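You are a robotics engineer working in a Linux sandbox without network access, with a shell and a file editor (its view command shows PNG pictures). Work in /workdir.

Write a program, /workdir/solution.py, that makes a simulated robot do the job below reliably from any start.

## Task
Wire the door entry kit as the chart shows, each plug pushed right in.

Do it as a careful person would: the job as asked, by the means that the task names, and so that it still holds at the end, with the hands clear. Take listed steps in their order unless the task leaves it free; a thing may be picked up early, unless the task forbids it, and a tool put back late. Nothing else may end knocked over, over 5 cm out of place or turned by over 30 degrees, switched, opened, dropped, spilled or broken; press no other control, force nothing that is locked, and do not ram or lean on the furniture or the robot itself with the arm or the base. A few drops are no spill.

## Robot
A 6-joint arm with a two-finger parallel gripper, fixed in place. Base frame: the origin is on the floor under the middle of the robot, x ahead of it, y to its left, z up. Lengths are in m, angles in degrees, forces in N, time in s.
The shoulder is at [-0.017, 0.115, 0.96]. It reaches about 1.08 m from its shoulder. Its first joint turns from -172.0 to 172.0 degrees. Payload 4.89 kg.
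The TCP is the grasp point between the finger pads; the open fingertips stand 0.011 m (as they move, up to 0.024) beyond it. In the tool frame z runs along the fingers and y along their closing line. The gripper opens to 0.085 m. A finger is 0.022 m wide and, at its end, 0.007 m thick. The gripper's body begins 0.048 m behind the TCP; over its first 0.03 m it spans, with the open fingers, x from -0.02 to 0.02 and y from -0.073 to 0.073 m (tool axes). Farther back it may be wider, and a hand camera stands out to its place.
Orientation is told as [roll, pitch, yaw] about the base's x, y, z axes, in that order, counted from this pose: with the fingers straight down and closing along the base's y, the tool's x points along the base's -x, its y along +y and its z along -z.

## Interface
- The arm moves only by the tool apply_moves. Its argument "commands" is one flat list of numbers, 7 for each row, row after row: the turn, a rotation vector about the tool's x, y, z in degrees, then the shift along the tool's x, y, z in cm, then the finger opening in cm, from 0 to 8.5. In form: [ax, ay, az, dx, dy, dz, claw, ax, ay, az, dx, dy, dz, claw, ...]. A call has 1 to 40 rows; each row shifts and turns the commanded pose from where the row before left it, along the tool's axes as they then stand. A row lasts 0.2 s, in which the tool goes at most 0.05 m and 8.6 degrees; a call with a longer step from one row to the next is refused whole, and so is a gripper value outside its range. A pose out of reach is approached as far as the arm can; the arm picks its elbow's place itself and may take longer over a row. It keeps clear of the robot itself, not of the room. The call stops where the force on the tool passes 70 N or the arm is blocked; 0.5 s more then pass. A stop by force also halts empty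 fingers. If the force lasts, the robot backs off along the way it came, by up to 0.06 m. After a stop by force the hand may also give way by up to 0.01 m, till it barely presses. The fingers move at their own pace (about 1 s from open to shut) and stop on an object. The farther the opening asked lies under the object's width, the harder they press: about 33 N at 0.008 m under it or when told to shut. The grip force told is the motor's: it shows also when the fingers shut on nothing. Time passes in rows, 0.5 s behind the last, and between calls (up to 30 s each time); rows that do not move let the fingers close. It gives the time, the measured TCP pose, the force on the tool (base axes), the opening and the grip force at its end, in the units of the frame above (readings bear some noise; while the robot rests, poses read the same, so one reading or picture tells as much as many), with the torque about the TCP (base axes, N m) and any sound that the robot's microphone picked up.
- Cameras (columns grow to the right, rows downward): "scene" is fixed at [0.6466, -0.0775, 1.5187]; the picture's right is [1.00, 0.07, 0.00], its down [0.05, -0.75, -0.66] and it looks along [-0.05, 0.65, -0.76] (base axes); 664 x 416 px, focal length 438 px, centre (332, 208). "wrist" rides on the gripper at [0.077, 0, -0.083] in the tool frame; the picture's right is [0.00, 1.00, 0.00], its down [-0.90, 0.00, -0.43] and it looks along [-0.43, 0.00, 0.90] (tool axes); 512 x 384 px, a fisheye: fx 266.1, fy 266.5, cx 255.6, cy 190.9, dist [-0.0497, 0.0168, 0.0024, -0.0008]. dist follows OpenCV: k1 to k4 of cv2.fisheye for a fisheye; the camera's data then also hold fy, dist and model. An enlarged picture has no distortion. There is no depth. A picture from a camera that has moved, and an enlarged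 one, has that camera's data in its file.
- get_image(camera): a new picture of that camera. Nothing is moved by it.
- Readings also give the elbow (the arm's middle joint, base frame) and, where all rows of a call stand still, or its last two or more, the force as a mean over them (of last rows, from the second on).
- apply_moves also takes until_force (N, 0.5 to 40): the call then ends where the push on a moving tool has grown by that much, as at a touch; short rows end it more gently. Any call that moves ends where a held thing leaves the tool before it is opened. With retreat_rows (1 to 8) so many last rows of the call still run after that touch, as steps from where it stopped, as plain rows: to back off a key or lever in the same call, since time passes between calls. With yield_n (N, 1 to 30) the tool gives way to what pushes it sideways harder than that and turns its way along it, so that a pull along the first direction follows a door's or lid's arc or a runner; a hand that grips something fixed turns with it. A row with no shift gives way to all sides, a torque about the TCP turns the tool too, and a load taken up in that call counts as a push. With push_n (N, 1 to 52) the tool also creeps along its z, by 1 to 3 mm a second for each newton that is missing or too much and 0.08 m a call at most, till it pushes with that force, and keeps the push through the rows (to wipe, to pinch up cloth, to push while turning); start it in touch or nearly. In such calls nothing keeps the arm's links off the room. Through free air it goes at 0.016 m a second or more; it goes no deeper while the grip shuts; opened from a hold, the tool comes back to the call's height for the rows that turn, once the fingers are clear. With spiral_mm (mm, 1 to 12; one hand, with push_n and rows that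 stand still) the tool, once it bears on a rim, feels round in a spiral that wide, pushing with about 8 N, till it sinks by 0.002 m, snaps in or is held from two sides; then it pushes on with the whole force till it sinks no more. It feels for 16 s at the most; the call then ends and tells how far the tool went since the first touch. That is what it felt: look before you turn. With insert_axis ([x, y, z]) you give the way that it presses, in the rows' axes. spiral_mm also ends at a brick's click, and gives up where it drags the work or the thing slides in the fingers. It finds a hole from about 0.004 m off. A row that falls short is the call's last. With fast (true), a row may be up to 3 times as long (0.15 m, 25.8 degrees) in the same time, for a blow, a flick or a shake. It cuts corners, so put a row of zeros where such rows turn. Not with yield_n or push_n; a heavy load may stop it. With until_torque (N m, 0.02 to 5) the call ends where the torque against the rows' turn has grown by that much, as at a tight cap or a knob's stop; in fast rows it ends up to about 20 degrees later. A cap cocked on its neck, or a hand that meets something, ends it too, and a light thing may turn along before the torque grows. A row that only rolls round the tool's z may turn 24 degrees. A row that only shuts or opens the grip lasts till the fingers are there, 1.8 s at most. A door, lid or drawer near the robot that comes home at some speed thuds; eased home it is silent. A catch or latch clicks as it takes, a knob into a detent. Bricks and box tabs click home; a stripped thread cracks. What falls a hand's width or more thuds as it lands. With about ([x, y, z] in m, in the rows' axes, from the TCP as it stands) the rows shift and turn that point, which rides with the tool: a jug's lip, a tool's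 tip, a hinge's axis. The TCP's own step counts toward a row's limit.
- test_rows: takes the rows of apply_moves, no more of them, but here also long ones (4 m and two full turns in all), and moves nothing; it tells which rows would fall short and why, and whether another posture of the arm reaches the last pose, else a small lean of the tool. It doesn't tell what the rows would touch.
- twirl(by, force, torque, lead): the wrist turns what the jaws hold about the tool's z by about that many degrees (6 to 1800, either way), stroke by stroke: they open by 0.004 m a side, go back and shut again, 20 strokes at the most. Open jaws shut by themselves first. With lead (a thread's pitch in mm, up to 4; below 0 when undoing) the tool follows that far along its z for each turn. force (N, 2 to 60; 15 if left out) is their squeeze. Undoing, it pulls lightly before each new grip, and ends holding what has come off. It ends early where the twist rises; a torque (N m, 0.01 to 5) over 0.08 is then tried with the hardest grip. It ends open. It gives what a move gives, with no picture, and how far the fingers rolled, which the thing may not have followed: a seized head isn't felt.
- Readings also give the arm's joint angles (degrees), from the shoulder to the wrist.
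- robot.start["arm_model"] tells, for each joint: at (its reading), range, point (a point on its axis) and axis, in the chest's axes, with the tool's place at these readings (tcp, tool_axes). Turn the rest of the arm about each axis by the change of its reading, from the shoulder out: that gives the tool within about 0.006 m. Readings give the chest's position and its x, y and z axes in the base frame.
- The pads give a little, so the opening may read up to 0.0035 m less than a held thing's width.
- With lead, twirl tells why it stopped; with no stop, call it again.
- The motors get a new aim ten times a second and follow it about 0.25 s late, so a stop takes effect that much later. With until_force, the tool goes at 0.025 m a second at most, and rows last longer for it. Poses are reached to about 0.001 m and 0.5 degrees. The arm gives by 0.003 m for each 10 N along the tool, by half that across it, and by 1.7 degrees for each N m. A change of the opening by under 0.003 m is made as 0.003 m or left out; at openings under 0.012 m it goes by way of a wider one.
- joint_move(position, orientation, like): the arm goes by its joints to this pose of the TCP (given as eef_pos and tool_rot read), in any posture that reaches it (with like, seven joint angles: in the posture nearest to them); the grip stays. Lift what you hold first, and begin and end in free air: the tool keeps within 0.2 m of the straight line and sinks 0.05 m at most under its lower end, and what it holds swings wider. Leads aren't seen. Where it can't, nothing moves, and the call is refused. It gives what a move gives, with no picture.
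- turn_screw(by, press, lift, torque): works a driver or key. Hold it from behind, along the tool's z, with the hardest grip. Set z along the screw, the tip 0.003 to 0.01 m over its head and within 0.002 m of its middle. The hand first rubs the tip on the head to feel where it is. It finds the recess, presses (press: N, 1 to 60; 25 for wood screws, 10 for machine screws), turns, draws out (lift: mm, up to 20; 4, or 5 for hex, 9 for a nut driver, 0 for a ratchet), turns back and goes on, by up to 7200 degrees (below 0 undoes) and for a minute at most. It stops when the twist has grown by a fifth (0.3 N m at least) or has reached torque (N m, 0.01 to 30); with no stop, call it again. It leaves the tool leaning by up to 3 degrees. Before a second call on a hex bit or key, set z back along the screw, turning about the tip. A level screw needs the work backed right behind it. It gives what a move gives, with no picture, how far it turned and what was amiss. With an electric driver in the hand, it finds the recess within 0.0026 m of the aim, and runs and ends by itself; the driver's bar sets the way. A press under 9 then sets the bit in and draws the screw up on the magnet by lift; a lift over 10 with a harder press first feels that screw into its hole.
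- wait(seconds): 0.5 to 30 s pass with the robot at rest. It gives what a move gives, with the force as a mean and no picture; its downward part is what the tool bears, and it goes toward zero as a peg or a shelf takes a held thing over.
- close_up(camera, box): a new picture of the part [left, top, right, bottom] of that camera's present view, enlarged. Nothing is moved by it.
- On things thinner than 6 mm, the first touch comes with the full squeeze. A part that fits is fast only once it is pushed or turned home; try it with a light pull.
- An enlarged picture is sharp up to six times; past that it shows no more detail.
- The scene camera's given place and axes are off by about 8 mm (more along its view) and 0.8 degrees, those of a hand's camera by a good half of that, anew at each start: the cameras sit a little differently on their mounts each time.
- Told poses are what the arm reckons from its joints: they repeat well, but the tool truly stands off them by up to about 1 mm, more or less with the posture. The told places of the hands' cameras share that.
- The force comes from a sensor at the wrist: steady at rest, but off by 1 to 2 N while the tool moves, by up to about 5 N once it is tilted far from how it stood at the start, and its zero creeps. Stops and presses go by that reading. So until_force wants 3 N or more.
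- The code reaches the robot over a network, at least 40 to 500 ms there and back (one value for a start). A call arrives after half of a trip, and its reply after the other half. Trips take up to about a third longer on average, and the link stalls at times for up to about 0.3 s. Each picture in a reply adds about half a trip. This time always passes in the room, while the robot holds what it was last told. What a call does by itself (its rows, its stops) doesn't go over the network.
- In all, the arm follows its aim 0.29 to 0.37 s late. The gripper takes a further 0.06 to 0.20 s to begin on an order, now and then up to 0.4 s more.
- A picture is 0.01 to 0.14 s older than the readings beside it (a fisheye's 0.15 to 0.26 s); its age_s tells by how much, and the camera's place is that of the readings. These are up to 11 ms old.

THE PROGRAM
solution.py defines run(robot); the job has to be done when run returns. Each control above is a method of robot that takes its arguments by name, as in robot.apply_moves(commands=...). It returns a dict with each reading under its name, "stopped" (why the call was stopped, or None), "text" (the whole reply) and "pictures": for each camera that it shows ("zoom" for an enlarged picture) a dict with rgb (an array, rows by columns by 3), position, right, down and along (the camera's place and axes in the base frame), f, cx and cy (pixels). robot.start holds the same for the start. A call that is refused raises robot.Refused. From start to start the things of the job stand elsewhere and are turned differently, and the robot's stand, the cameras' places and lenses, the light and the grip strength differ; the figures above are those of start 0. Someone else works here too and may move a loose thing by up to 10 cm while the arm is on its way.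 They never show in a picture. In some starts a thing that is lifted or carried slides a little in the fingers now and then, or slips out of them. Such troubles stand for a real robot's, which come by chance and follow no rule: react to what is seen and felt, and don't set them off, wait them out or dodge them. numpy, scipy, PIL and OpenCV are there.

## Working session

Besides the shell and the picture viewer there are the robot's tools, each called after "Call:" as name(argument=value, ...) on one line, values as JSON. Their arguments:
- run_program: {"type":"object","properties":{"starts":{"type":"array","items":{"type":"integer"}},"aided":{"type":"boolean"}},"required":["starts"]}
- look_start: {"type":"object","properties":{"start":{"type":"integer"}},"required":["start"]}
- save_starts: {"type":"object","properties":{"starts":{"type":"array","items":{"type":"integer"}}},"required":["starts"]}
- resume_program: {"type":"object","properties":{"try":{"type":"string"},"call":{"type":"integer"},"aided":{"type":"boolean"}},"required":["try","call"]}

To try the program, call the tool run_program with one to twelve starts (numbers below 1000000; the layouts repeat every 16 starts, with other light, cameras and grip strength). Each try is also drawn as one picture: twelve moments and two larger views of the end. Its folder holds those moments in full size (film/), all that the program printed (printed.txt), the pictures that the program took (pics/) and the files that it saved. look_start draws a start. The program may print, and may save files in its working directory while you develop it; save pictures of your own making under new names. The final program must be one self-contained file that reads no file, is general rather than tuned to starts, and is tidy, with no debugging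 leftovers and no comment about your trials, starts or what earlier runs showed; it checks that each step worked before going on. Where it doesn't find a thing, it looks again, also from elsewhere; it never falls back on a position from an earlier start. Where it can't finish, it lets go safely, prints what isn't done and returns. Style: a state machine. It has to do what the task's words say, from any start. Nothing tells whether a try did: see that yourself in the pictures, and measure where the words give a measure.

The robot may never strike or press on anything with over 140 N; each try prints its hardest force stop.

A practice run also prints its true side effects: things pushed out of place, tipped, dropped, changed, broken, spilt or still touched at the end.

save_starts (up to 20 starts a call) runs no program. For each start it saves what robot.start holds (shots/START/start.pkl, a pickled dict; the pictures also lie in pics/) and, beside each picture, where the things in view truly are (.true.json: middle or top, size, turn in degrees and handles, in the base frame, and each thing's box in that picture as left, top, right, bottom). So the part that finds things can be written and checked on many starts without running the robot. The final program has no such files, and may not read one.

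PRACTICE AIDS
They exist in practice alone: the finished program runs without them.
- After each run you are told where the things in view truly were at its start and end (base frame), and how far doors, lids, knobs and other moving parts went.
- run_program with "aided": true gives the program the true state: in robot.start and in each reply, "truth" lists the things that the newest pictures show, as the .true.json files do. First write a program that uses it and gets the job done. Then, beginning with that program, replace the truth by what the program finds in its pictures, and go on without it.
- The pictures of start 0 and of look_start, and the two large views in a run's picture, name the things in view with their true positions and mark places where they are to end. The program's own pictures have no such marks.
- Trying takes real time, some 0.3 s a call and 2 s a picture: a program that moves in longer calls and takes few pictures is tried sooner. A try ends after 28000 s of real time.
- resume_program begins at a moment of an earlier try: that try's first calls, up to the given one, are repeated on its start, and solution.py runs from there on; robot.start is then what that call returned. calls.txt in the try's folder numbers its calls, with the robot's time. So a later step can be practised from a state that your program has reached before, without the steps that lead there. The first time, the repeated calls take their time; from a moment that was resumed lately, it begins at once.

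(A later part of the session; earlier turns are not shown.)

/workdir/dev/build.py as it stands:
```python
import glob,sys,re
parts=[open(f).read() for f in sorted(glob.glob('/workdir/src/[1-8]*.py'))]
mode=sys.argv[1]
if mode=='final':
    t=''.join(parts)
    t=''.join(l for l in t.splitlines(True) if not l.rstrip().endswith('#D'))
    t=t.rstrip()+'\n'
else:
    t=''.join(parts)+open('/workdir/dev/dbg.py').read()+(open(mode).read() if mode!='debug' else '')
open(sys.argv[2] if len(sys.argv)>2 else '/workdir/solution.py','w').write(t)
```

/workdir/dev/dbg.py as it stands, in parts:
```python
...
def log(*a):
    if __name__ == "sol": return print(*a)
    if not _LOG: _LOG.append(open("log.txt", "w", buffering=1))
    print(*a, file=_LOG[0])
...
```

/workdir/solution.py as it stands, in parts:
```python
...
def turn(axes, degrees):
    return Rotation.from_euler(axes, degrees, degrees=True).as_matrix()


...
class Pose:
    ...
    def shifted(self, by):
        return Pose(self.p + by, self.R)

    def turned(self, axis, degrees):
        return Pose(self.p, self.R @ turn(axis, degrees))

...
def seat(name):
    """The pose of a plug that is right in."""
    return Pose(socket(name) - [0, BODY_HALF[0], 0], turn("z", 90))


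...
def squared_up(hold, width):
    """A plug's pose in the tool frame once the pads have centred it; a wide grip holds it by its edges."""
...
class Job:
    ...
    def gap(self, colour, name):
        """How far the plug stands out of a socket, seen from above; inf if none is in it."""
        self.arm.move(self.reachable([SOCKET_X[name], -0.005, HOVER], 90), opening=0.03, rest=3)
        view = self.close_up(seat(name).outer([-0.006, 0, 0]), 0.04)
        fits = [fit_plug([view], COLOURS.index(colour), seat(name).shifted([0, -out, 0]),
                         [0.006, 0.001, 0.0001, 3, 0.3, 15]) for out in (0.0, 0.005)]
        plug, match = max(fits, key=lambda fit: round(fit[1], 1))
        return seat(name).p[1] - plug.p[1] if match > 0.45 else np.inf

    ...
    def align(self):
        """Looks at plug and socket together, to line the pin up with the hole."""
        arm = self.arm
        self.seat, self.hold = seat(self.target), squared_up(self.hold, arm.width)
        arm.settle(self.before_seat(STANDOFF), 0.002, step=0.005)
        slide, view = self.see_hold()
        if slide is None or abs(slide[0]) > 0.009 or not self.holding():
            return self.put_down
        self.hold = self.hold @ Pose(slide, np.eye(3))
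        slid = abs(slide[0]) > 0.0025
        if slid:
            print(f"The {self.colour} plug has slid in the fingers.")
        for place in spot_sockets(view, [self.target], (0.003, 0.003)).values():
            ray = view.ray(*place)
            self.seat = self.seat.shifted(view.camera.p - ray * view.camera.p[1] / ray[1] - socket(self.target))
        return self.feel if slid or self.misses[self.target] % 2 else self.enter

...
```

View /tmp/m.png

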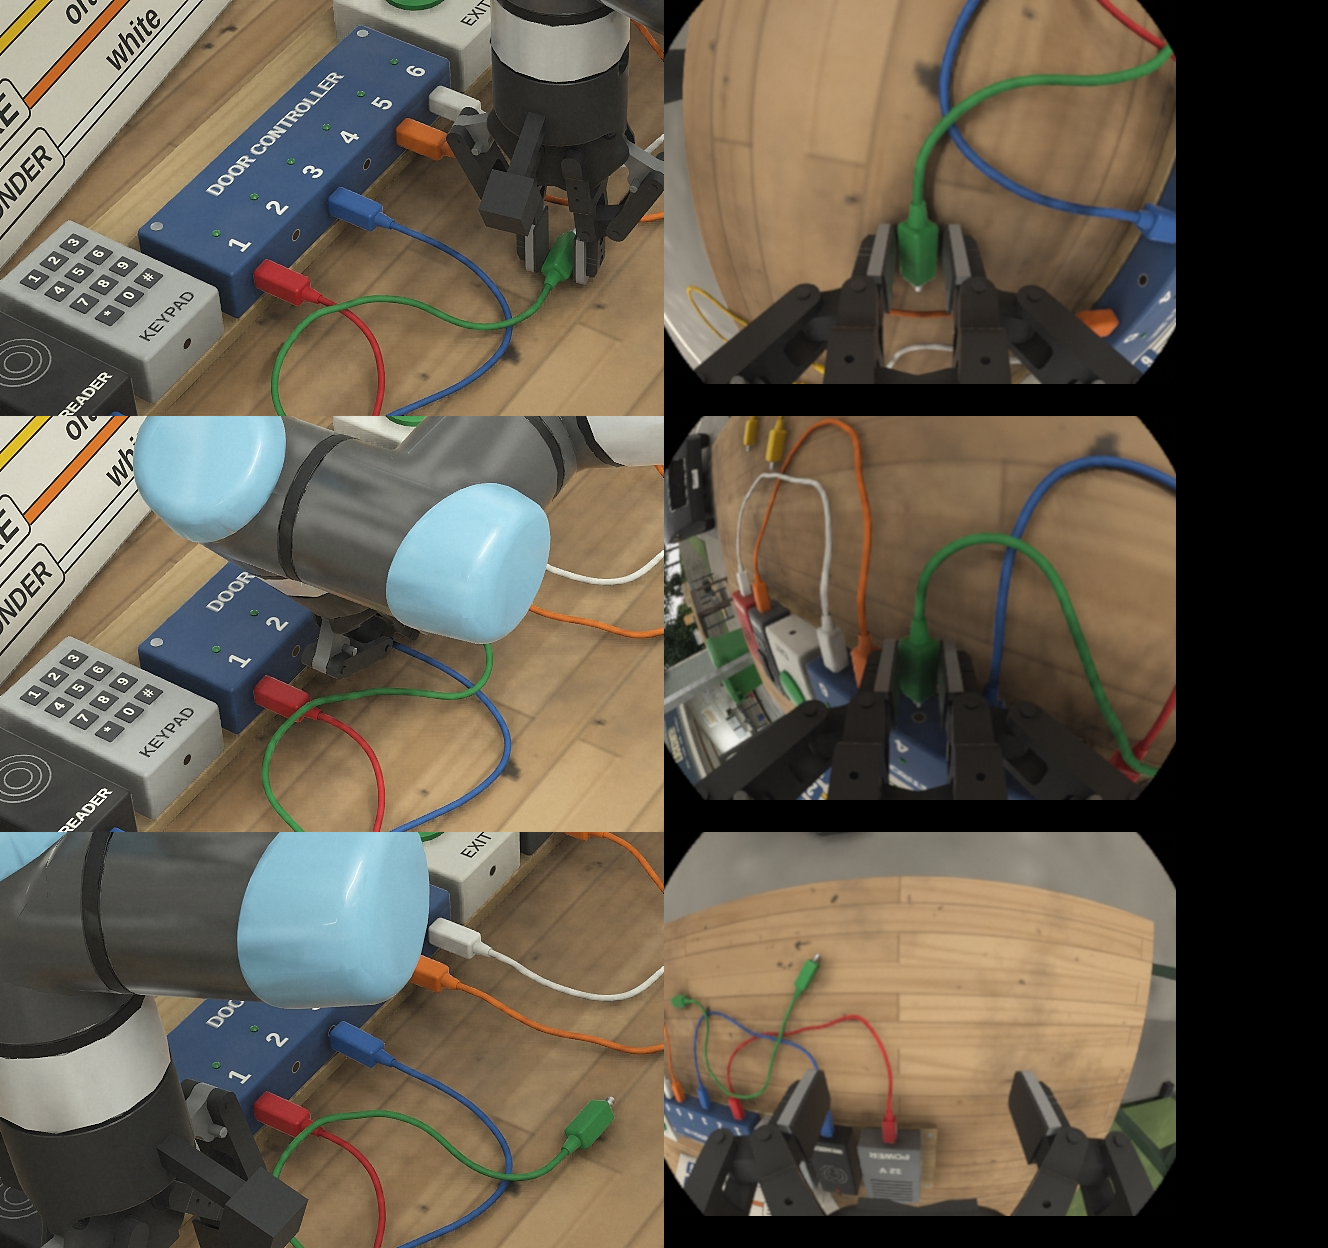

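```bash
cd /workdir && cat src/75_grasp.py && cat src/60_plug.py
```

```text
# ---------------------------------------------------------------- planning a grasp

class Surroundings:
    """Height maps of what lies around a plug, in a level frame under its middle (x toward its pin)."""

    CELL = 0.00125

    def __init__(self, views, colour, plug, taken, reach):
        self.plug = plug
        self.frame = Pose([plug.p[0], plug.p[1], 0.0], turn("z", heading(plug.R[:, 0])))
        heights = np.arange(0.002, 0.062, 0.0015)
        along, across = np.arange(-reach, 0.075, self.CELL), np.arange(0.02 - reach, reach - 0.0199, self.CELL)
        local = lattice(along, across, heights)
        points = self.frame.outer(local)
        labels = np.array([view.sample(self.swollen(view), points, smooth=False, outside=UNSEEN) for view in views])
        colours = labels.min(axis=0)
        agree = (labels == colours).sum(axis=0)
        unseen = (labels == UNSEEN).sum(axis=0)
        solid = (colours < NOTHING) & (agree >= 2) & (agree + unseen == len(views))
        own = colours == COLOURS.index(colour)
        itself = own & (np.abs(local[..., 1]) < 0.012) & (np.abs(local[..., 0]) < PLUG_END)
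        itself |= (colours == WHITE) & inside_plug(plug.inner(points), 0.004)
        solid &= ~itself
        self.x, self.y = local[:, :, 0, 0], local[:, :, 0, 1]
        self.cord = local[solid & own & (heights < 0.009)]
        self.top = (solid * heights).max(axis=2)
        self.foreign_top = ((solid & ~own) * heights).max(axis=2)
        self.unknown = (unseen[:, :, heights < 0.02] >= len(views) - 1).mean(axis=2) > 0.5
        ground = points[:, :, 0]
        self.fixed_top = np.where((np.abs(ground[..., 0]) < 0.36) & (ground[..., 1] > -0.007), BOARD_TOP, 0.0)
        self.fixed_top[(np.abs(ground[..., 0]) < 0.338) & (ground[..., 1] > -0.001)] = UNIT_TOP
        for name in taken:
            self.fixed_top[(np.abs(ground[..., 0] - SOCKET_X[name]) < 0.008) & (ground[..., 1] > -0.032)] = UNIT_TOP
            self.fixed_top[(np.abs(ground[..., 0] - SOCKET_X[name]) < 0.004) & (ground[..., 1] > -0.052)] = UNIT_TOP

    @staticmethod
    def swollen(view):
        """The view's labels with the leads a little wider, so that the views agree on thin cords."""
        return np.where(view.labels == NOTHING, cv2.erode(view.labels, disc(view.picture["f"] / 300)), view.labels)

    def swept(self, start, end, inner, outer):
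        """The cells that the fingers' strip inner < |y| < outer covers on a way along x or y."""
        (x0, y0), (x1, y1) = np.minimum(start, end), np.maximum(start, end)
        along = (self.x > x0 - FINGER_HALF_WIDTH - 0.001) & (self.x < x1 + FINGER_HALF_WIDTH + 0.0005)
        return along & (self.y > y0 - outer) & (self.y < y1 + outer) & ~((self.y > y1 - inner) & (self.y < y0 + inner))

    def way_cost(self, landing, grip, opening, floor, lean):
        """The trouble of landing there, moving over the plug's axis, and sliding along it to the grip."""
        inner, outer = opening / 2 - 0.001, opening / 2 + FINGER_THICKNESS + 0.001
        on_axis, end = (landing[0], 0.0), (grip, 0.0)
        plug_top = self.plug.p[2] + BODY_HALF[2]
        level = plug_top + 0.002 if landing[1] else floor
        overhang = (landing[0] - np.tan(np.radians(lean)) * 0.03, landing[1])
        across = self.swept(landing, on_axis, -1, outer)
        lanes = self.swept(on_axis, end, inner, outer)
        along = self.swept(on_axis, end, -1, outer)
        if (self.fixed_top[across] > level).any() or (self.fixed_top[along] > floor).any():
            return np.inf
        tall = self.top > floor + 0.002
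        high = self.foreign_top > plug_top + 0.007
        over = self.foreign_top > max(level, self.plug.p[2]) + 0.002
        cost = 1.0 * (self.top > level + 0.002)[self.swept(landing, landing, inner, outer)].sum()
        cost += 1.0 * over[self.swept(landing, landing, -1, inner)].sum()
        cost += 0.7 * high[self.swept(landing, overhang, -1, outer + 0.003)].sum()
        cost += 0.1 * self.unknown[self.swept(landing, landing, -1, outer)].sum()
        if landing[1]:
            cost += 3 + 1.0 * (tall & ~high)[self.swept(on_axis, on_axis, inner, outer)].sum()
        cost += 0.04 * (tall & ~high)[lanes].sum()
        cost += 0.25 * (tall & ~high)[self.swept(end, end, BODY_HALF[1] + 0.001, inner)].sum()
        return cost + 80 * (abs(landing[0] - grip) + abs(landing[1]))

    def best_way(self, lean):
        """(cost, landing, grip, opening, floor) of the least troubled way to the plug.

        grip is the place along the plug, floor the height of the fingertips' lowest corner.
        """
        bottom = self.plug.p[2] - BODY_HALF[2]
        styles = [(cost_a + cost_b + cost_c, grip, opening, bottom + lift)
                  for grip, cost_a in ((-0.002, 0.0), (0.002, 0.6), (-0.007, 1.0))
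                  for opening, cost_b in ((0.023, 0.0), (0.019, 0.8))
                  for lift, cost_c in ((0.0013, 0.0), (0.0052, 2.0))]
        ways = [(cost + self.way_cost((grip, 0.0), grip, *rest, lean), (grip, 0.0), grip, *rest)
                for cost, grip, *rest in styles]
        if min(ways)[0] > 3:
            landings = [(x, 0.0) for x in np.arange(-0.066, 0.056, 0.004)]
            landings += [(x, y) for x in (-0.04, -0.025, -0.012, -0.002, 0.012)
                         for y in (-0.042, -0.034, -0.026, -0.018, -0.01, 0.01, 0.018, 0.026, 0.034, 0.042)]
            ways += [(1 + cost + self.way_cost(landing, *rest, lean), landing, *rest)
                     for landing in landings for cost, *rest in styles]
        return min(ways)

    def way_out(self, landing, grip):
        """How far the gripped plug has to back out from under cords before it is lifted."""
        nose = (self.x > min(landing[0], grip)) & (self.x < PLUG_END + 0.002) & (np.abs(self.y) < 0.009)
        over = nose & (self.foreign_top > self.plug.p[2] + 0.002)
        if landing[0] > grip or not over.any():
            return 0.0
        return PLUG_END + 0.006 - max(self.x[over].min(), grip)

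    def cord_grip(self, tethers):
        """(cost, frame) of the freest place to pinch the cord on the table, away from tethers; x toward the plug."""
        best = (np.inf, None)
        for spot in self.cord[::max(1, len(self.cord) // 120)]:
            piece = self.cord[np.linalg.norm((self.cord - spot)[:, :2], axis=1) < 0.012, :2]
            middle = piece.mean(axis=0)
            spread, axes = np.linalg.eigh((piece - middle).T @ (piece - middle) / len(piece))
            if spread[0] > 0.0026 ** 2 or spread[1] < 0.005 ** 2 or np.hypot(*middle) < PLUG_END + 0.012:
                continue
            place = Pose([*middle, 0.0], turn("z", heading(axes[:, 1] * -np.sign(axes[:, 1] @ middle))))
            cells = np.abs(place.inner(np.dstack([self.x, self.y, 0 * self.x])))
            under = (cells[..., 0] < FINGER_HALF_WIDTH + 0.002) & (cells[..., 1] < 0.009 + FINGER_THICKNESS)
            cost = 0.3 * (self.foreign_top > 0)[under].sum() + 0.1 * self.unknown[under].sum() + 50 * np.hypot(*middle)
            tied = any(np.linalg.norm(self.frame.outer(place.p) - tether) < 0.14 for tether in tethers)
            if cost < best[0] and not tied and not self.fixed_top[under].any():
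                best = (cost, self.frame @ place)
        return best


def pinch_pose(frame, place, floor, lean):
    """The hand's pose with the middle of its fingertips over place and their lowest corner at floor."""
    axes = hand_axes(0.0, lean)
    tips = np.array([*place, floor + FINGER_HALF_WIDTH * abs(np.sin(np.radians(lean)))])
    return frame @ Pose(tips - axes[:, 2] * FINGER_TIP, axes)


def camera_clear(hand):
    """Whether the hand's camera stays well in front of the kit or well above it."""
    _, y, z = hand.outer(CAMERA_AT)
    return y < -0.06 or z > UNIT_TOP + 0.04


def roll_in_hand(hold):
    """How far a plug's faces are rolled against the pads."""
    return (np.degrees(np.arctan2(-hold.R[1, 2], hold.R[1, 1])) + 45) % 90 - 45


def squared_up(hold, width):
    """A plug's pose in the tool frame once the pads have centred it; a wide grip holds it by its edges."""
    ahead = hold.R[:, 0] * [1, 0, 1]
    ahead /= np.linalg.norm(ahead)
    roll = np.degrees(np.arcsin(min(1.0, width / (2 * np.hypot(*BODY_HALF[1:]))))) - 45
    roll = np.sign(roll_in_hand(hold)) * roll if roll > 3 else 0.0
    return Pose(hold.p * [1, 0, 1], np.transpose([ahead, [0, 1, 0], np.cross(ahead, [0, 1, 0])]) @ turn("x", roll))


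def bare_table(views, colour):
    """Places in front of the kit where a plug can be laid, and how far each is from the other leads."""
    cell = 0.002
    floor = lattice(np.arange(-0.4, 0.4, cell), np.arange(TABLE_EDGE, -0.08, cell), [0.0])[:, :, 0]
    busy = np.abs(floor[..., 0]) > 0.395
    for view in views:
        labels = view.sample(view.labels, floor + 0.005 * UP, smooth=False, outside=UNSEEN)
        below = np.abs(floor[..., 0] - view.camera.p[0]) < 0.12
        busy |= below & (labels < NOTHING) & (labels != COLOURS.index(colour))
    strip = np.abs(floor[..., 1] + 0.167) < 0.042
    return floor[strip], np.minimum(ndimage.distance_transform_edt(~busy) * cell, 0.045)[strip]


def free_spot(views, colour, near, tethers):
    """A bare place on the table close to near, within the cord's reach of the tethers."""
    places, merit = bare_table(views, colour)
    merit -= 0.1 * np.linalg.norm((places - near)[:, :2], axis=1)
    for tether in tethers:
        merit -= np.linalg.norm(places - tether, axis=1) > 0.26
    return places[merit.argmax()]


def gate(name):
    """The place on the table over which a plug turns in toward its socket."""
    return np.array([SOCKET_X[name], -0.09, 0.0])


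def layout(views, colour):
    """The socket that a lead goes to first, and a bare place toward the second one for its other plug."""
    places, room = bare_table(views, colour)
    options = []
    for first, second in itertools.permutations(CHART[colour]):
        away = places - gate(first)
        merit = room - 0.4 * np.abs(np.linalg.norm(away, axis=1) - 0.25)
        merit -= away[:, 0] * (SOCKET_X[second] - SOCKET_X[first]) < 0
        options.append((merit.max(), first, places[merit.argmax()]))
    return max(options)[1:]


# ---------------------------------------------------------------- finding plugs

def boot_radius(x):
    return np.interp(x, [-PLUG_END, -BODY_HALF[0]], [0.003, 0.0045])


def inside_plug(points, margin=0.0):
    """Which points (plug frame) lie in its body, pin, boot or first bit of cord."""
    x, radius = points[..., 0], np.hypot(points[..., 1], points[..., 2])
    thickness = np.select([x > 0, x > -PLUG_END], [PIN_RADIUS, boot_radius(x)], CORD_RADIUS)
    round_parts = (x < PLUG_END + margin) & (x > -PLUG_END - 0.012) & (radius < thickness + margin)
    return round_parts | (np.abs(points) < BODY_HALF + margin).all(axis=-1)


def plug_outline(eye, with_pin):
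    """Points of a plug's outline as seen from eye, and their outward normals (plug frame)."""
    corners = box_corners([-1, 1], [-1, 1], [-1, 1]) * (BODY_HALF - BODY_ROUNDING)
    screen = np.linalg.svd(eye[None])[2]
    seen = (corners - eye) @ screen.T
    hull = cv2.convexHull((1000 * seen[:, 1:] / seen[:, :1]).astype(np.float32), returnPoints=False).ravel()
    starts, ends = corners[hull], corners[np.roll(hull, 1)]
    outward = np.cross(ends - starts, eye - starts)
    outward *= (np.sign((outward * starts).sum(axis=1)) / np.linalg.norm(outward, axis=1))[:, None]
    points, normals = [], []
    for start, end, normal, following in zip(starts, ends, outward, np.roll(outward, 1, axis=0)):
        for share in np.linspace(0, 1, 3 + int(np.linalg.norm(end - start) / 0.0018)):
            points.append(start + share * (end - start) + BODY_ROUNDING * normal)
            normals.append(normal)
        for share in (0.25, 0.5, 0.75) if normal @ following < 0.5 else ():
            blend = normal + share * (following - normal)
            normals.append(blend / np.linalg.norm(blend))
            points.append(end + BODY_ROUNDING * normals[-1])
    sideways = np.array([0, -eye[2], eye[1]]) / np.hypot(eye[1], eye[2])
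    for x, side in itertools.product(np.arange(-0.0245, -0.016, 0.001), (1, -1)):
        points.append([x, 0, 0] + side * boot_radius(x) * sideways)
        normals.append(side * sideways)
    points, normals = np.array(points), np.array(normals)
    sights = (points - eye) / np.linalg.norm(eye)
    lines = (points + 0.0012 * normals)[:, None] + sights[:, None] * np.arange(-0.03, 0.03, 0.001)[:, None]
    clear = ~(inside_plug(lines, 0.0003) & (with_pin | (lines[..., 0] < BODY_HALF[0]))).any(axis=1)
    return points[clear], normals[clear]


def outline_offsets(view, index, pose, reach):
    """How far outside a plug's modelled outline its colour ends: (points, normals, offsets, trust, seen)."""
    points, normals = plug_outline(pose.inner(view.camera.p), index == WHITE)
    steps = np.linspace(-reach, reach, 41)
    labels = view.sample(view.labels, pose.outer(points[:, None] + normals[:, None] * steps[:, None]),
                         smooth=False, outside=UNSEEN)
    own = labels == index
    past_gap = np.maximum.accumulate(~own & (steps > 0), axis=1) & (steps > reach / 2)
    edge = np.cumsum(own - 0.5 - 0.45 * past_gap, axis=1).argmax(axis=1)
    rows = np.arange(len(edge))
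    beyond = labels[rows, np.minimum(edge + 3, 40)]
    trust = (own[rows, edge] & (edge < 39)) * np.select([beyond == NOTHING, beyond == UNSEEN], [1.0, 0.0], 0.25)
    seen = (labels[:, np.abs(steps) < 0.0008] != UNSEEN).all(axis=1)
    return points, normals, steps[edge] + reach / 40, trust, seen


def fit_plug(views, index, pose, slack, reaches=(0.005, 0.004, 0.003, 0.002, 0.002)):
    """Fits a plug's pose to its outline in the views. Gives the pose and the share that matches.

    slack is how far the pose may be off: shifts (m) and turns (degrees) along its own axes.
    """
    start = pose
    stiffness = np.diag(0.0007 / np.array([*slack[:3], *np.radians(slack[3:]), 0.0003])) ** 2
    for reach in reaches:
        found = [outline_offsets(view, index, pose, reach) for view in views]
        points, normals, offsets, trust, seen = (np.concatenate(column) for column in zip(*found))
        slopes = np.column_stack([normals, np.cross(points, normals), np.ones(len(points))])
        back = pose.inverse() @ start
        pull = stiffness @ [*back.p, *Rotation.from_matrix(back.R).as_rotvec(), 0.0]
        change = np.zeros(7)
        for scale in np.array([1.0, 0.4, 0.2, 0.15]) * reach:
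            weights = trust / (1 + ((offsets - slopes @ change) / scale) ** 2)
            change = np.linalg.solve(slopes.T * weights @ slopes + stiffness, slopes.T * weights @ offsets + pull)
        pose = pose @ Pose(change[:3], Rotation.from_rotvec(change[3:6]).as_matrix())
    fit_plug.last = (change[6], points, normals, offsets - slopes @ change, trust)  #D
    matched = seen & (trust > 0) & (np.abs(offsets - slopes @ change) < 0.0008)
    return pose, matched.mean() / max(seen.mean(), 0.4)


def body_offset(view, index, pose):
    """How far ahead and aside of pose a plug's body shows from behind; None if it doesn't show."""
    cell = 0.0001
    along, across = np.arange(-0.05, 0.045, cell), np.arange(-0.0105, 0.0106, cell)
    plane = pose.outer(lattice(along, across, [0.0])[:, :, 0])
    own = view.sample(view.labels, plane, smooth=False, outside=UNSEEN) == index
    left, right = np.where(own, across, -1).max(axis=1), np.where(own, across, 1).min(axis=1)
    body = ndimage.binary_opening((left > 0.005) & (right < -0.005), np.ones(80))
    if not body.any():
        return None
    eye = pose.inner(view.camera.p)
    points = plug_outline(eye, False)[0]
    shadows = (eye + (points - eye) * (eye[2] / (eye[2] - points[:, 2]))[:, None])[np.abs(points[:, 1]) > 0.0044, 0]
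    rear = along[body.argmax()] - shadows.min()
    beside_pin = view.sample(view.rgb.astype(np.float32), plane)[:, np.abs(np.abs(across) - 0.0038) < 0.001]
    change = np.linalg.norm(ndimage.gaussian_filter1d(beside_pin.mean(axis=1), 4, axis=0, order=1), axis=1)
    offsets = along - shadows.max()
    front = offsets[(change * (np.abs(offsets - rear - 0.001) < 0.002)).argmax()]
    aside = np.clip(np.median((left + right)[body][20:80]) / 2, -0.001, 0.001)
    body_offset.last = np.array([rear, front, aside])  #D
    return np.array([(rear + front) / 2, aside, 0.0])


def plug_pattern():
    """Points that are a plug's colour, and points around them that are not (plug frame)."""
    body = box_corners(np.linspace(-0.013, 0.013, 6), [-0.005, 0.0, 0.005], [-0.004, 0.004])
    tail = box_corners(np.arange(-0.034, -0.017, 0.0015), [0.0], [0.0])
    around = np.vstack([box_corners(np.linspace(-0.013, 0.013, 4), [-0.014, 0.014], [0.0]),
                        box_corners([-0.032, -0.027, -0.022], [-0.008, 0.008], [0.0]),
                        box_corners([0.023, 0.029, 0.033], [-0.005, 0.005], [0.0]),
                        box_corners([0.029, 0.032, 0.035, 0.038], [-0.0015, 0.0015], [0.0])])
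    return np.vstack([body, tail]), around


PLUG_ON, PLUG_OFF = plug_pattern()


def plug_scores(views, index, centres, axes):
    """How well plugs at these centres and axes explain the views, from below 0 to 1."""
    on, off = (centres[..., None, :] + points @ np.swapaxes(axes, -1, -2) for points in (PLUG_ON, PLUG_OFF))
    total, seen = 0.0, 0.0
    for view in views:
        labels = view.sample(view.labels, on, smooth=False, outside=UNSEEN)
        spill = view.sample(view.labels, off, smooth=False, outside=UNSEEN) == index
        total = total + (labels == index).mean(axis=-1) - (labels == NOTHING).mean(axis=-1) - 0.6 * spill.mean(axis=-1)
        seen = seen + 0.5 * (labels != UNSEEN).mean(axis=-1) + 0.5 * np.isin(labels, [index, NOTHING]).mean(axis=-1)
    return total / np.maximum(seen, 1.2)


def thick_spots(view, index):
    """Rays to the places where a lead's colour is too wide for a cord."""
    pixel = view.camera.p[2] / view.picture["f"]
    mask = cv2.morphologyEx((view.labels == index).astype(np.uint8), cv2.MORPH_CLOSE, disc(0.005 / pixel))
    mask &= view.labels != NOTHING
    depth = cv2.GaussianBlur(cv2.distanceTransform(mask, cv2.DIST_L2, 5), (0, 0), view.picture["f"] / 130)
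    rays = []
    while depth.max() * pixel > 0.0028 and len(rays) < 6:
        row, column = np.unravel_index(depth.argmax(), depth.shape)
        cv2.circle(depth, (int(column), int(row)), int(0.014 / pixel), 0, -1)
        ray = view.ray(column, row)
        if -ray[2] > 0.6 * np.linalg.norm(ray):
            rays.append(ray / -ray[2])
    return rays


def find_plugs(views, colour, least_score):
    """The poses of what looks like a plug of one colour in the views, best first."""
    index = COLOURS.index(colour)
    axes = turn("z", np.arange(0, 360, 10.0)[:, None])
    slides = np.array([-0.009, -0.0045, 0.0, 0.0045, 0.009])[:, None, None] * axes[:, :, 0]
    heights = np.arange(0.007, 0.062, 0.006)
    found = []
    for view in views:
        for ray in thick_spots(view, index):
            line = view.camera.p + np.outer(view.camera.p[2] - heights, ray)
            if any(score > 0.75 and np.linalg.norm(line - pose.p, axis=1).min() < 0.014 for score, pose in found):
                continue
            near = sorted(views, key=lambda other: np.linalg.norm(other.camera.p - line[0]))[:3]
            centres = line[:, None, None] + slides
            scores = plug_scores(near, index, centres, axes) - 1.5 * centres[..., 2]
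            best = np.unravel_index(scores.argmax(), scores.shape)
            if scores[best] < least_score - 0.2:
                continue
            pose, match = fit_plug(near, index, Pose(centres[best], axes[best[2]]), [0.005, 0.005, 0.004, 12, 10, 15])
            score = 0.6 * plug_scores(near, index, pose.p, pose.R) + 0.4 * match
            on_kit = pose.p[1] > -0.008 and abs(pose.p[0]) < 0.34 and pose.p[2] < UNIT_TOP + 0.004
            if score > least_score and not on_kit and pose.p[1] < 0.03:
                found.append((score, pose))
    plugs = []
    for score, pose in sorted(found, key=lambda item: -item[0]):
        if not any(np.linalg.norm(pose.p - other.p) <= 0.012 or inside_plug(other.inner(pose.p), 0.003)
                   for other in plugs):
            pose.score = score  #D
            plugs.append(pose)
    return plugs
```

```bash
cd /workdir && grep -h "  grip" runs/01[5-9]*/log.txt runs/022*/log.txt | awk '$2>0.0152' | head -30; grep -l "  grip 0.01[6-9]" runs/*/log.txt
```

```text
  grip 0.0189 24.9 -12
  grip 0.0191 25.1 11
  grip 0.0191 24.5 -31
  grip 0.0196 41.7 -36
runs/008_start0/log.txt
runs/013_start3/log.txt
runs/013_start6/log.txt
runs/015_start18/log.txt
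runs/019_start43/log.txt
```

```bash
cd /workdir && for r in 008_start0 013_start3 013_start6 015_start18 019_start43; do echo "== $r"; grep -c "turn(\"x\", roll)" runs/$r/solution.py; awk '/  grip 0.01[6-9]/{n=22} n>0{print substr($0,1,130); n--; if(/^survey/) n=0}' runs/$r/log.txt; done
```

```text
== 008_start0
0
  grip 0.019 33.1 [-1.  -0.3  0.4]
back_off call 218 pic 79 t 272 real 255
survey call 219 pic 79 t 273 real 258
  grip 0.0184 32.5 [-0.7 -0.5  0.7]
back_off call 240 pic 88 t 299 real 280
survey call 241 pic 88 t 301 real 282
== 013_start3
2
  grip 0.0191 32.6 -31
lift call 734 pic 202 t 1324 real 1750
carry call 735 pic 202 t 1328 real 1759
align call 736 pic 202 t 1334 real 1777
  hold [17.9 -36.4 34.0 | 90.0 0.1 -29.9] [-0.   0.4] T[0.5, -0.9, 1.1] 89
  socket [-0.3  0.   0.6]
enter call 738 pic 203 t 1335 real 1779
  touch [ 0.3 -8.5  0.3] [ 0.8 -0.1 -0.2] None
  MISS
align call 744 pic 203 t 1346 real 1796
  hold [17.8 -36.0 33.4 | 90.0 0.5 -29.6] [-0.1  0.5] T[0.6, -1.3, 0.7] 88
  socket [-0.3  0.   0.7]
feel call 746 pic 204 t 1348 real 1800
  touch [ 7.8 -9.   0.4] [ 0.9 -0.9 -0.2] None
  FEEL -1.5 [-1.5 0.0 17.1 | 180.0 -12.3 150.3]
enter call 751 pic 204 t 1358 real 1821
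  touch [ 0.4 -7.2 -0.5] [ 0.6  0.4 -1. ] None
push call 757 pic 204 t 1369 real 1842
  press -0.002 [ 0.1 -6.3 -0.4] [  2.7 -12.4   0.4] None
  press 0.001 [ 0.1 -6.1 -0.2] [  1.9 -20.3   2. ] None
  press 0.004 [ 0.  -5.3  0. ] [  1.3 -28.5   4.2] None
  press 0.007 [ 0.1 -4.3  0.4] [  1.3 -35.4   4.8] None
== 013_start6
2
  grip 0.0192 31.1 -30
lift call 919 pic 256 t 1477 real 2225
carry call 920 pic 256 t 1480 real 2235
align call 921 pic 256 t 1486 real 2254
  hold [89.8 -35.2 34.1 | 89.9 -0.0 -31.1] [-0.1 -0.3] 
  socket [-0.4  0.   0.6]
enter call 923 pic 257 t 1487 real 2256
  touch [-0.3 -7.4  0.3] [ 0.2  1.4 -0.8] None
push call 925 pic 257 t 1492 real 2269
  press -0.002 [-0.1 -5.9  0.6] [-1.7 -9.7  2.4] None
  press 0.001 [-0.1 -4.5  0.5] [ -0.2 -14.1   2.5] None
  press 0.004 [ 0.  -1.3  0.4] [ -1.1 -13.    2.8] snap
  press -0.0005 [ 0.  -1.5  0.2] [-0.6  0.2 -0.8] None
release call 929 pic 257 t 1499 real 2279
  gap port 6 [89.4 -15.7 34.2 | 90.3 -0.2 29.7] 1.0 
  SEATED white port 6
survey call 933 pic 258 t 1503 real 2282
  grip 0.0189 30.9 -24
lift call 985 pic 276 t 1584 real 2414
carry call 986 pic 276 t 1588 real 2423
align call 987 pic 276 t 1594 real 2437
  hold [-226.1 -35.2 33.9 | 90.0 0.4 -27.6] [-0.4  0.9] T[-0.5, 0.4, 1.3] 90
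  socket [-0.3 -0.   0.7]
enter call 989 pic 277 t 1595 real 2439
  touch [ 0.1 -7.5 -0.5] [-0.5 -0.9  0.1] None
push call 991 pic 277 t 1600 real 2451
  press -0.002 [ 0.  -7.1 -0. ] [  1.8 -16.3   1.7] None
  press 0.001 [ 0.1 -7.   0.3] [  4.2 -27.3   4.6] None
  press 0.004 [ 0.1 -6.4  0.3] [  4.3 -35.2   5.8] None
  press 0.007 [-0.1 -2.7 -0.6] [  4.2 -32.5   4.3] None
  press 0.01 [-0.4  1.  -1.3] [  4.1 -31.3   2.7] None
  press 0.013 [-0.3  1.7 -1.2] [  3.6 -35.5   2.8] None
  press 0.016 [-0.5  7.4 -1.7] [  1.1 -26.6   0.8] None
  press 0.0082 [-0.1  7.2  0.2] [-0.4 -3.5 -0.3] None
  NOSNAP
  hold [-226.4 -8.3 34.7 | 90.1 -0.0 -27.7] [-14.4 -18.3] T[-0.1, -15.2, 2.5] 80
align call 1000 pic 278 t 1613 real 2472
  hold [-226.5 -35.5 34.0 | 90.0 -0.1 -27.7] [-14.4 -15.6] T[-0.1, -14.9, 2.2] 81
put_down call 1002 pic 279 t 1615 real 2479
  grip 0.0192 30.6 -25
lift call 1027 pic 288 t 1652 real 2530
carry call 1028 pic 288 t 1656 real 2537
align call 1029 pic 288 t 1662 real 2552
  hold [-225.0 -35.5 33.9 | 89.6 -0.2 -30.8] [-0.   1.3] T[-0.9, -0.1, 2.3] 91
  socket [-0.4  0.   0.6]
enter call 1031 pic 289 t 1664 real 2554
  touch [ 0.3 -6.4  0.7] [-0.5 -0.9  0.2] None
push call 1034 pic 289 t 1670 real 2568
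  press -0.002 [ 0.  -4.   0.9] [ 1.7 -9.7  4.1] None
  press 0.001 [ 0.  -2.7  0.8] [  2.2 -15.2   4.2] None
  press 0.004 [ 0.  -1.7  0.7] [  2.1 -19.3   6.9] None
  press 0.007 [-0.2  2.   1. ] [  2.4 -16.9   5. ] snap
  press 0.0028 [-0.   1.9  0.8] [ 0.2 -5.1  2.5] None
release call 1039 pic 289 t 1678 real 2579
  gap READER [-225.9 -14.3 33.8 | 90.7 -0.0 -0.2] 0.99 T[-0.7, -0.8, 1.4] 90
  SEATED blue READER
survey call 1043 pic 290 t 1682 real 2582
  grip 0.0189 31.0 -15
lift call 1066 pic 299 t 1712 real 2607
carry call 1067 pic 299 t 1715 real 2618
STOP row 16: the force on the tool changed by as much  of 29 [ 10.7 -65.6  41.7] [ 0.1  4.6 -1.6]
carry call 1069 pic 299 t 1720 real 2635
STOP row 2: the force on the tool changed by as much a of 21 [ 27.2 -64.7  67.8] [-0.8  4.  -2.3]
put_down call 1071 pic 299 t 1723 real 2641
  PUTDOWN [-0.042 -0.13   0.012]
STOP row 5: the force on the tool changed by as much a of 12 [46.  19.   8.2] [ 0.   5.4 -2.7]
STOP row 19: the force on the tool changed by as much  of 19 [-1.4 -0.1  7. ] [-1.1  2.5  2.9]
back_off call 1073 pic 299 t 1729 real 2661
survey call 1074 pic 299 t 1731 real 2666
  grip 0.0189 30.6 -26
lift call 1150 pic 326 t 1833 real 2798
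STOP row 4: the force on the tool changed by as much a of 11 [ -2.9   2.7 -60.3] [-2.5  4.  -0.1]
put_down call 1151 pic 326 t 1835 real 2804
  PUTDOWN [ 0.002 -0.142  0.012]
STOP row 5: the force on the tool changed by as much a of 14 [ 26.8  14.5 -30.3] [-2.3  5.5 -2.1]
STOP row 8: the force on the tool changed by as much a of 11 [-0.  -0.6 18. ] [-1.3  2.7 -0.1]
back_off call 1153 pic 326 t 1840 real 2822
survey call 1154 pic 326 t 1841 real 2825
== 015_start18
1
  grip 0.0189 24.9 -12
back_off call 241 pic 78 t 442 real 575
survey call 242 pic 78 t 444 real 576
  grip 0.0191 25.1 11
back_off call 265 pic 87 t 476 real 599
survey call 266 pic 87 t 478 real 600
  grip 0.0191 24.5 -31
lift call 289 pic 96 t 510 real 623
carry call 290 pic 96 t 514 real 629
align call 291 pic 96 t 524 real 646
  hold [300.1 -35.7 33.7 | 90.3 -0.1 0.5] [-0.8  0.6  0.1] 
  socket [-0.3  0.   0.5]
enter call 293 pic 97 t 526 real 648
put_down call 293 pic 97 t 526 real 648
  PUTDOWN [ 0.3   -0.126  0.   ]
back_off call 295 pic 97 t 536 real 663
survey call 296 pic 97 t 538 real 665
== 019_start43
1
  grip 0.0196 41.7 -36
lift call 410 pic 124 t 966 real 1125
hoist call 411 pic 124 t 971 real 1132
lay_out call 415 pic 125 t 994 real 1169
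carry call 417 pic 125 t 1008 real 1190
align call 418 pic 125 t 1016 real 1205
  hold [-155.7 -35.5 33.1 | 89.8 0.2 0.1] [-4.7 -3.1 -0.9] 
  socket [-0.2  0.   1.4]
feel call 420 pic 126 t 1018 real 1208
  FEEL 1.1 [-0.8 -0.7 18.9 | 180.0 -1.7 143.1]
enter call 423 pic 126 t 1026 real 1218
  press -0.003 [-0.4 -9.8  0. ] [ -0.2 -24.5   4.8] None
withdraw call 425 pic 126 t 1030 real 1225
  MISS
align call 426 pic 126 t 1032 real 1228
  hold [-156.4 -35.3 33.7 | 89.9 0.1 -0.2] [2.7 2.3 0.4] 
  socket [0.2 0.  1.7]
feel call 428 pic 127 t 1034 real 1232
  FEEL -3.3 [-0.1 -0.4 15.2 | 180.0 -1.7 143.1]
enter call 431 pic 127 t 1043 real 1242
  press -0.003 [-0.9 -6.  -3.2] [-1.9 -8.1 -2.7] None
push call 434 pic 127 t 1049 real 1250
```

```bash
cd /workdir && grep -n "def seat" -A 14 src/*.py; grep -n "seat(" src/*.py | wc -l; grep -n 'turn("x", roll)' -B8 -A3 runs/013_start6/solution.py | sed -n 1,60p; grep -h "  grip" runs/01[3-9]*/log.txt runs/022*/log.txt | awk '{r=$4<0?-$4:$4; if(r>=12) print $2, $4}' | tr '\n' ';'
```

```text
src/70_plan.py:3:def seat(name):
src/70_plan.py-4-    """The pose of a plug that is right in."""
src/70_plan.py-5-    return Pose(socket(name) - [0, BODY_HALF[0], 0], turn("z", 90))
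src/70_plan.py-6-
src/70_plan.py-7-
src/70_plan.py-8-def in_socket(plug, name):
src/70_plan.py-9-    """Whether the plug's pin is at least part way in a socket."""
src/70_plan.py-10-    along, *across = seat(name).inner(plug.p)
src/70_plan.py-11-    return along > -0.007 and np.hypot(*across) < 0.006 and plug.R[1, 0] > 0.95
src/70_plan.py-12-
src/70_plan.py-13-
src/70_plan.py-14-def span(colour):
src/70_plan.py-15-    return sorted(SOCKET_X[name] for name in CHART[colour])
src/70_plan.py-16-
src/70_plan.py-17-
22
887-
888-
889-def squared_up(hold, width):
890-    """A plug's pose in the tool frame once the pads have centred it; a wide grip holds it by its edges."""
891-    ahead = hold.R[:, 0] * [1, 0, 1]
892-    ahead /= np.linalg.norm(ahead)
893-    roll = np.degrees(np.arcsin(min(1.0, width / (2 * np.hypot(*BODY_HALF[1:]))))) - 45
894-    roll = np.sign(roll_in_hand(hold)) * roll if roll > 3 else 0.0
895:    return Pose(hold.p * [1, 0, 1], np.transpose([ahead, [0, 1, 0], np.cross(ahead, [0, 1, 0])]) @ turn("x", roll))
896-
897-
898-def free_spot(views, colour, near, tethers):
--
970-        ends = body_ends(view, COLOURS.index(self.colour), view.hand @ self.hold)
971-        log("  hold", show(view.hand @ self.hold), None if ends is None else (ends * 1000).round(1), true(self, view.hand @ self.hold))  #D
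972-        return None if ends is None else ends.mean(), view
973-
974-    def gap(self, colour, name):
975-        """How far the plug stands out of a socket, seen from above; inf if none is in it."""
976-        self.arm.move(self.reachable([SOCKET_X[name], -0.005, HOVER], 90), opening=0.03, rest=3)
977-        view = self.close_up(seat(name).outer([-0.006, 0, 0]), 0.04)
978:        fits = [fit_plug([view], COLOURS.index(colour), seat(name) @ Pose([-out, 0, 0], turn("x", roll)),
979-                         [0.006, 0.001, 0.0001, 3, 0.3, 15]) for out in (0.0, 0.005) for roll in (0, 30, -30)]
980-        plug, match = max(fits, key=lambda fit: round(fit[1], 1))
981-        log("  gap", name, show(plug), round(match, 2), true(self, plug))  #D
0.0149 25;0.014 15;0.0191 -31;0.0141 -21;0.0139 -21;0.0192 -30;0.0189 -24;0.0192 -25;0.0189 -15;0.0189 -26;0.0028 -18;0.0141 15;0.0141 12;0.0147 12;0.0189 -12;0.0191 -31;0.0141 12;0.0196 -36;
```

```bash
cd /workdir && rm -rf src_v6 && cp -r src src_v6 && python3 dev/build.py debug && python3 - <<'E'
t=open('solution.py').read()
a="self.seat, self.hold = seat(self.target), squared_up(self.hold, arm.width)"
assert a in t
t=t.replace(a,"""ROLL = {"POWER": 45, "READER": -38, "KEYPAD": 30, "EXIT": -45, "STRIKE": 38, "SOUNDER": -30, "port 1": 22, "port 2": -22, "port 3": 22, "port 4": -22, "port 5": 22, "port 6": -22}[self.target] * (self.misses[self.target] < 1)
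        log("  ROLL", self.target, ROLL)
        self.seat, self.hold = seat(self.target).turned("x", ROLL), squared_up(self.hold, arm.width)""")
a="seat(name).shifted([0, -out, 0]),\n                         [0.006, 0.001, 0.0001, 3, 0.3, 15]) for out in (0.0, 0.005)]"
assert a in t
t=t.replace(a,"seat(name).shifted([0, -out, 0]).turned('x', roll),\n                         [0.006, 0.001, 0.0001, 3, 0.3, 15]) for out in (0.0, 0.005) for roll in (0, 30, -30)]")
open('solution.py','w').write(t)
E
```

```text
(no output)
```

Call:
run_program(starts=[42,44,6], aided=true)

```text
start 42: the program ran to its end; ended at 2750 s after 1158 calls; force stops 0; side effects: none; picture: runs/030_start42/film.png
truly, at the start (base frame, m): red lead middle [0.283, 0.681, 0.744]; red plug middle [0.381, 0.754, 0.747], turned -73.0 degrees; red plug middle [0.391, 0.665, 0.747], turned -72.0 degrees; blue lead middle [0.523, 0.541, 0.744]; blue plug middle [0.591, 0.634, 0.747], turned -59.0 degrees; blue plug middle [0.639, 0.557, 0.747], turned -60.0 degrees; green lead middle [0.273, 0.683, 0.745]; green plug middle [0.21, 0.777, 0.747], turned 2.0 degrees; green plug middle [0.337, 0.801, 0.747], turned -10.0 degrees; yellow lead middle [0.61, 0.291, 0.741]; yellow plug middle [0.643, 0.402, 0.747], turned -40.0 degrees; yellow plug middle [0.713, 0.345, 0.747], turned -40.0 degrees; orange lead middle [0.489, 0.451, 0.744]; orange plug middle [0.556, 0.547, 0.747], turned -57.0 degrees; orange plug middle [0.604, 0.469, 0.747], turned -58.0 degrees; white lead middle [0.456, 0.608, 0.744]
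truly, at the end (base frame, m): red lead middle [0.4, 0.745, 0.755]; red plug middle [0.391, 0.885, 0.774], turned -43.0 degrees; red plug middle [0.54, 0.738, 0.774], turned -46.0 degrees; blue lead middle [0.426, 0.657, 0.748]; blue plug middle [0.46, 0.519, 0.748], turned 176.0 degrees; blue plug middle [0.283, 0.691, 0.747], turned 56.0 degrees; green lead middle [0.527, 0.687, 0.758]; green plug middle [0.493, 0.784, 0.775], turned 134.0 degrees; yellow lead middle [0.574, 0.576, 0.761]; yellow plug middle [0.565, 0.712, 0.773], turned 135.0 degrees; yellow plug middle [0.715, 0.562, 0.775], turned 136.0 degrees; orange lead middle [0.668, 0.538, 0.756]; orange plug middle [0.764, 0.513, 0.775], turned -46.0 degrees; orange plug middle [0.641, 0.636, 0.774], turned -47.0 degrees; white lead middle [0.676, 0.469, 0.755]; white plug middle [0.667, 0.61, 0.772], turned -47.0 degrees
The blue plug is set down again.
The blue plug is set down again.
The blue plug is set down again.
The blue plug is set down again.
The blue plug is set down again.
The blue plug is set down again.
The blue plug is set down again.
A cord hangs on the fingers.
The blue plug is set down again.
The blue plug is set down again.
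The blue plug is set down again.
The blue plug is set down again.
The blue plug is set down again.
The blue plug is set down again.
The blue plug is set down again.
A cord hangs on the fingers.
The blue plug is set down again.
The blue plug is set down again.
The yellow plug has slid in the fingers.
The yellow plug missed port 2.
The yellow plug missed port 2.
The yellow plug is set down again.
Not done: blue lead to READER, blue lead to port 3

start 44: the program ran to its end; ended at 2144 s after 1103 calls; force stops 3, the hardest at 76 N; side effects: none; picture: runs/030_start44/film.png
truly, at the start (base frame, m): red lead middle [0.473, 0.503, 0.743]; red plug middle [0.492, 0.619, 0.747], turned -33.0 degrees; red plug middle [0.568, 0.569, 0.747], turned -34.0 degrees; blue lead middle [0.575, 0.42, 0.743]; blue plug middle [0.643, 0.519, 0.747], turned -55.0 degrees; blue plug middle [0.686, 0.439, 0.747], turned -57.0 degrees; green lead middle [0.374, 0.529, 0.744]; green plug middle [0.435, 0.629, 0.747], turned -53.0 degrees; green plug middle [0.488, 0.554, 0.747], turned -56.0 degrees; yellow lead middle [0.705, 0.189, 0.743]; yellow plug middle [0.769, 0.286, 0.747], turned -55.0 degrees; yellow plug middle [0.818, 0.213, 0.747], turned -57.0 degrees; orange lead middle [0.633, 0.275, 0.743]; orange plug middle [0.688, 0.387, 0.747], turned -43.0 degrees; orange plug middle [0.732, 0.311, 0.747], turned -44.0 degrees; white lead middle [0.567, 0.446, 0.744]
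truly, at the end (base frame, m): red lead middle [0.502, 0.586, 0.757]; red plug middle [0.645, 0.561, 0.773], turned -46.0 degrees; red plug middle [0.497, 0.71, 0.775], turned -47.0 degrees; blue lead middle [0.557, 0.516, 0.757]; blue plug middle [0.55, 0.657, 0.775], turned -42.0 degrees; blue plug middle [0.696, 0.51, 0.774], turned -46.0 degrees; green lead middle [0.639, 0.502, 0.758]; green plug middle [0.723, 0.484, 0.773], turned -45.0 degrees; green plug middle [0.598, 0.607, 0.774], turned -46.0 degrees; yellow lead middle [0.683, 0.389, 0.764]; yellow plug middle [0.671, 0.535, 0.775], turned -43.0 degrees; yellow plug middle [0.821, 0.386, 0.774], turned -45.0 degrees; orange lead middle [0.71, 0.33, 0.748]; orange plug middle [0.733, 0.308, 0.75], turned -48.0 degrees; orange plug middle [0.747, 0.459, 0.773], turned -46.0 degrees; white lead middle [0.78, 0.291, 0.767]
The orange plug is set down again.
The orange plug has slid in the fingers.
The orange plug is set down again.
The orange plug has slid in the fingers.
The orange plug is set down again.
The orange plug is set down again.
The orange plug has slid in the fingers.
The orange plug is set down again.
The orange plug is set down again.
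The orange plug is set down again.
The orange plug is set down again.
The orange plug is set down again.
The orange plug is set down again.
The orange plug is set down again.
The blue plug is set down again.
The yellow plug missed EXIT.
Not done: orange lead to STRIKE

start 6: the program ran to its end; ended at 1467 s after 720 calls; force stops 0; side effects: none; picture: runs/030_start6/film.png
truly, at the start (base frame, m): red lead middle [0.267, 0.639, 0.743]; red plug middle [0.335, 0.734, 0.747], turned -59.0 degrees; red plug middle [0.381, 0.657, 0.747], turned -59.0 degrees; blue lead middle [0.461, 0.51, 0.744]; blue plug middle [0.464, 0.625, 0.747], turned -26.0 degrees; blue plug middle [0.547, 0.589, 0.747], turned -25.0 degrees; green lead middle [0.244, 0.725, 0.744]; green plug middle [0.212, 0.837, 0.747], turned -7.0 degrees; green plug middle [0.302, 0.826, 0.747], turned -7.0 degrees; yellow lead middle [0.68, 0.316, 0.743]; yellow plug middle [0.748, 0.41, 0.747], turned -58.0 degrees; yellow plug middle [0.795, 0.334, 0.747], turned -58.0 degrees; orange lead middle [0.563, 0.41, 0.743]; orange plug middle [0.641, 0.496, 0.747], turned -65.0 degrees; orange plug middle [0.679, 0.414, 0.747], turned -65.0 degrees; white lead middle [0.414, 0.577, 0.743]
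truly, at the end (base frame, m): red lead middle [0.36, 0.728, 0.76]; red plug middle [0.504, 0.702, 0.774], turned -45.0 degrees; red plug middle [0.355, 0.851, 0.775], turned -47.0 degrees; blue lead middle [0.418, 0.656, 0.757]; blue plug middle [0.408, 0.798, 0.775], turned -42.0 degrees; blue plug middle [0.554, 0.651, 0.774], turned -47.0 degrees; green lead middle [0.447, 0.62, 0.754]; green plug middle [0.457, 0.749, 0.774], turned -44.0 degrees; green plug middle [0.581, 0.626, 0.774], turned -46.0 degrees; yellow lead middle [0.559, 0.534, 0.757]; yellow plug middle [0.68, 0.526, 0.774], turned -43.0 degrees; yellow plug middle [0.53, 0.677, 0.774], turned -45.0 degrees; orange lead middle [0.647, 0.51, 0.755]; orange plug middle [0.729, 0.478, 0.774], turned -46.0 degrees; orange plug middle [0.605, 0.6, 0.774], turned -46.0 degrees; white lead middle [0.64, 0.441, 0.759]
The blue plug is set down again.
The blue plug is set down again.
The blue plug is set down again.
The blue plug is set down again.
The blue plug is set down again.
The blue plug is set down again.
All six leads are wired.
```

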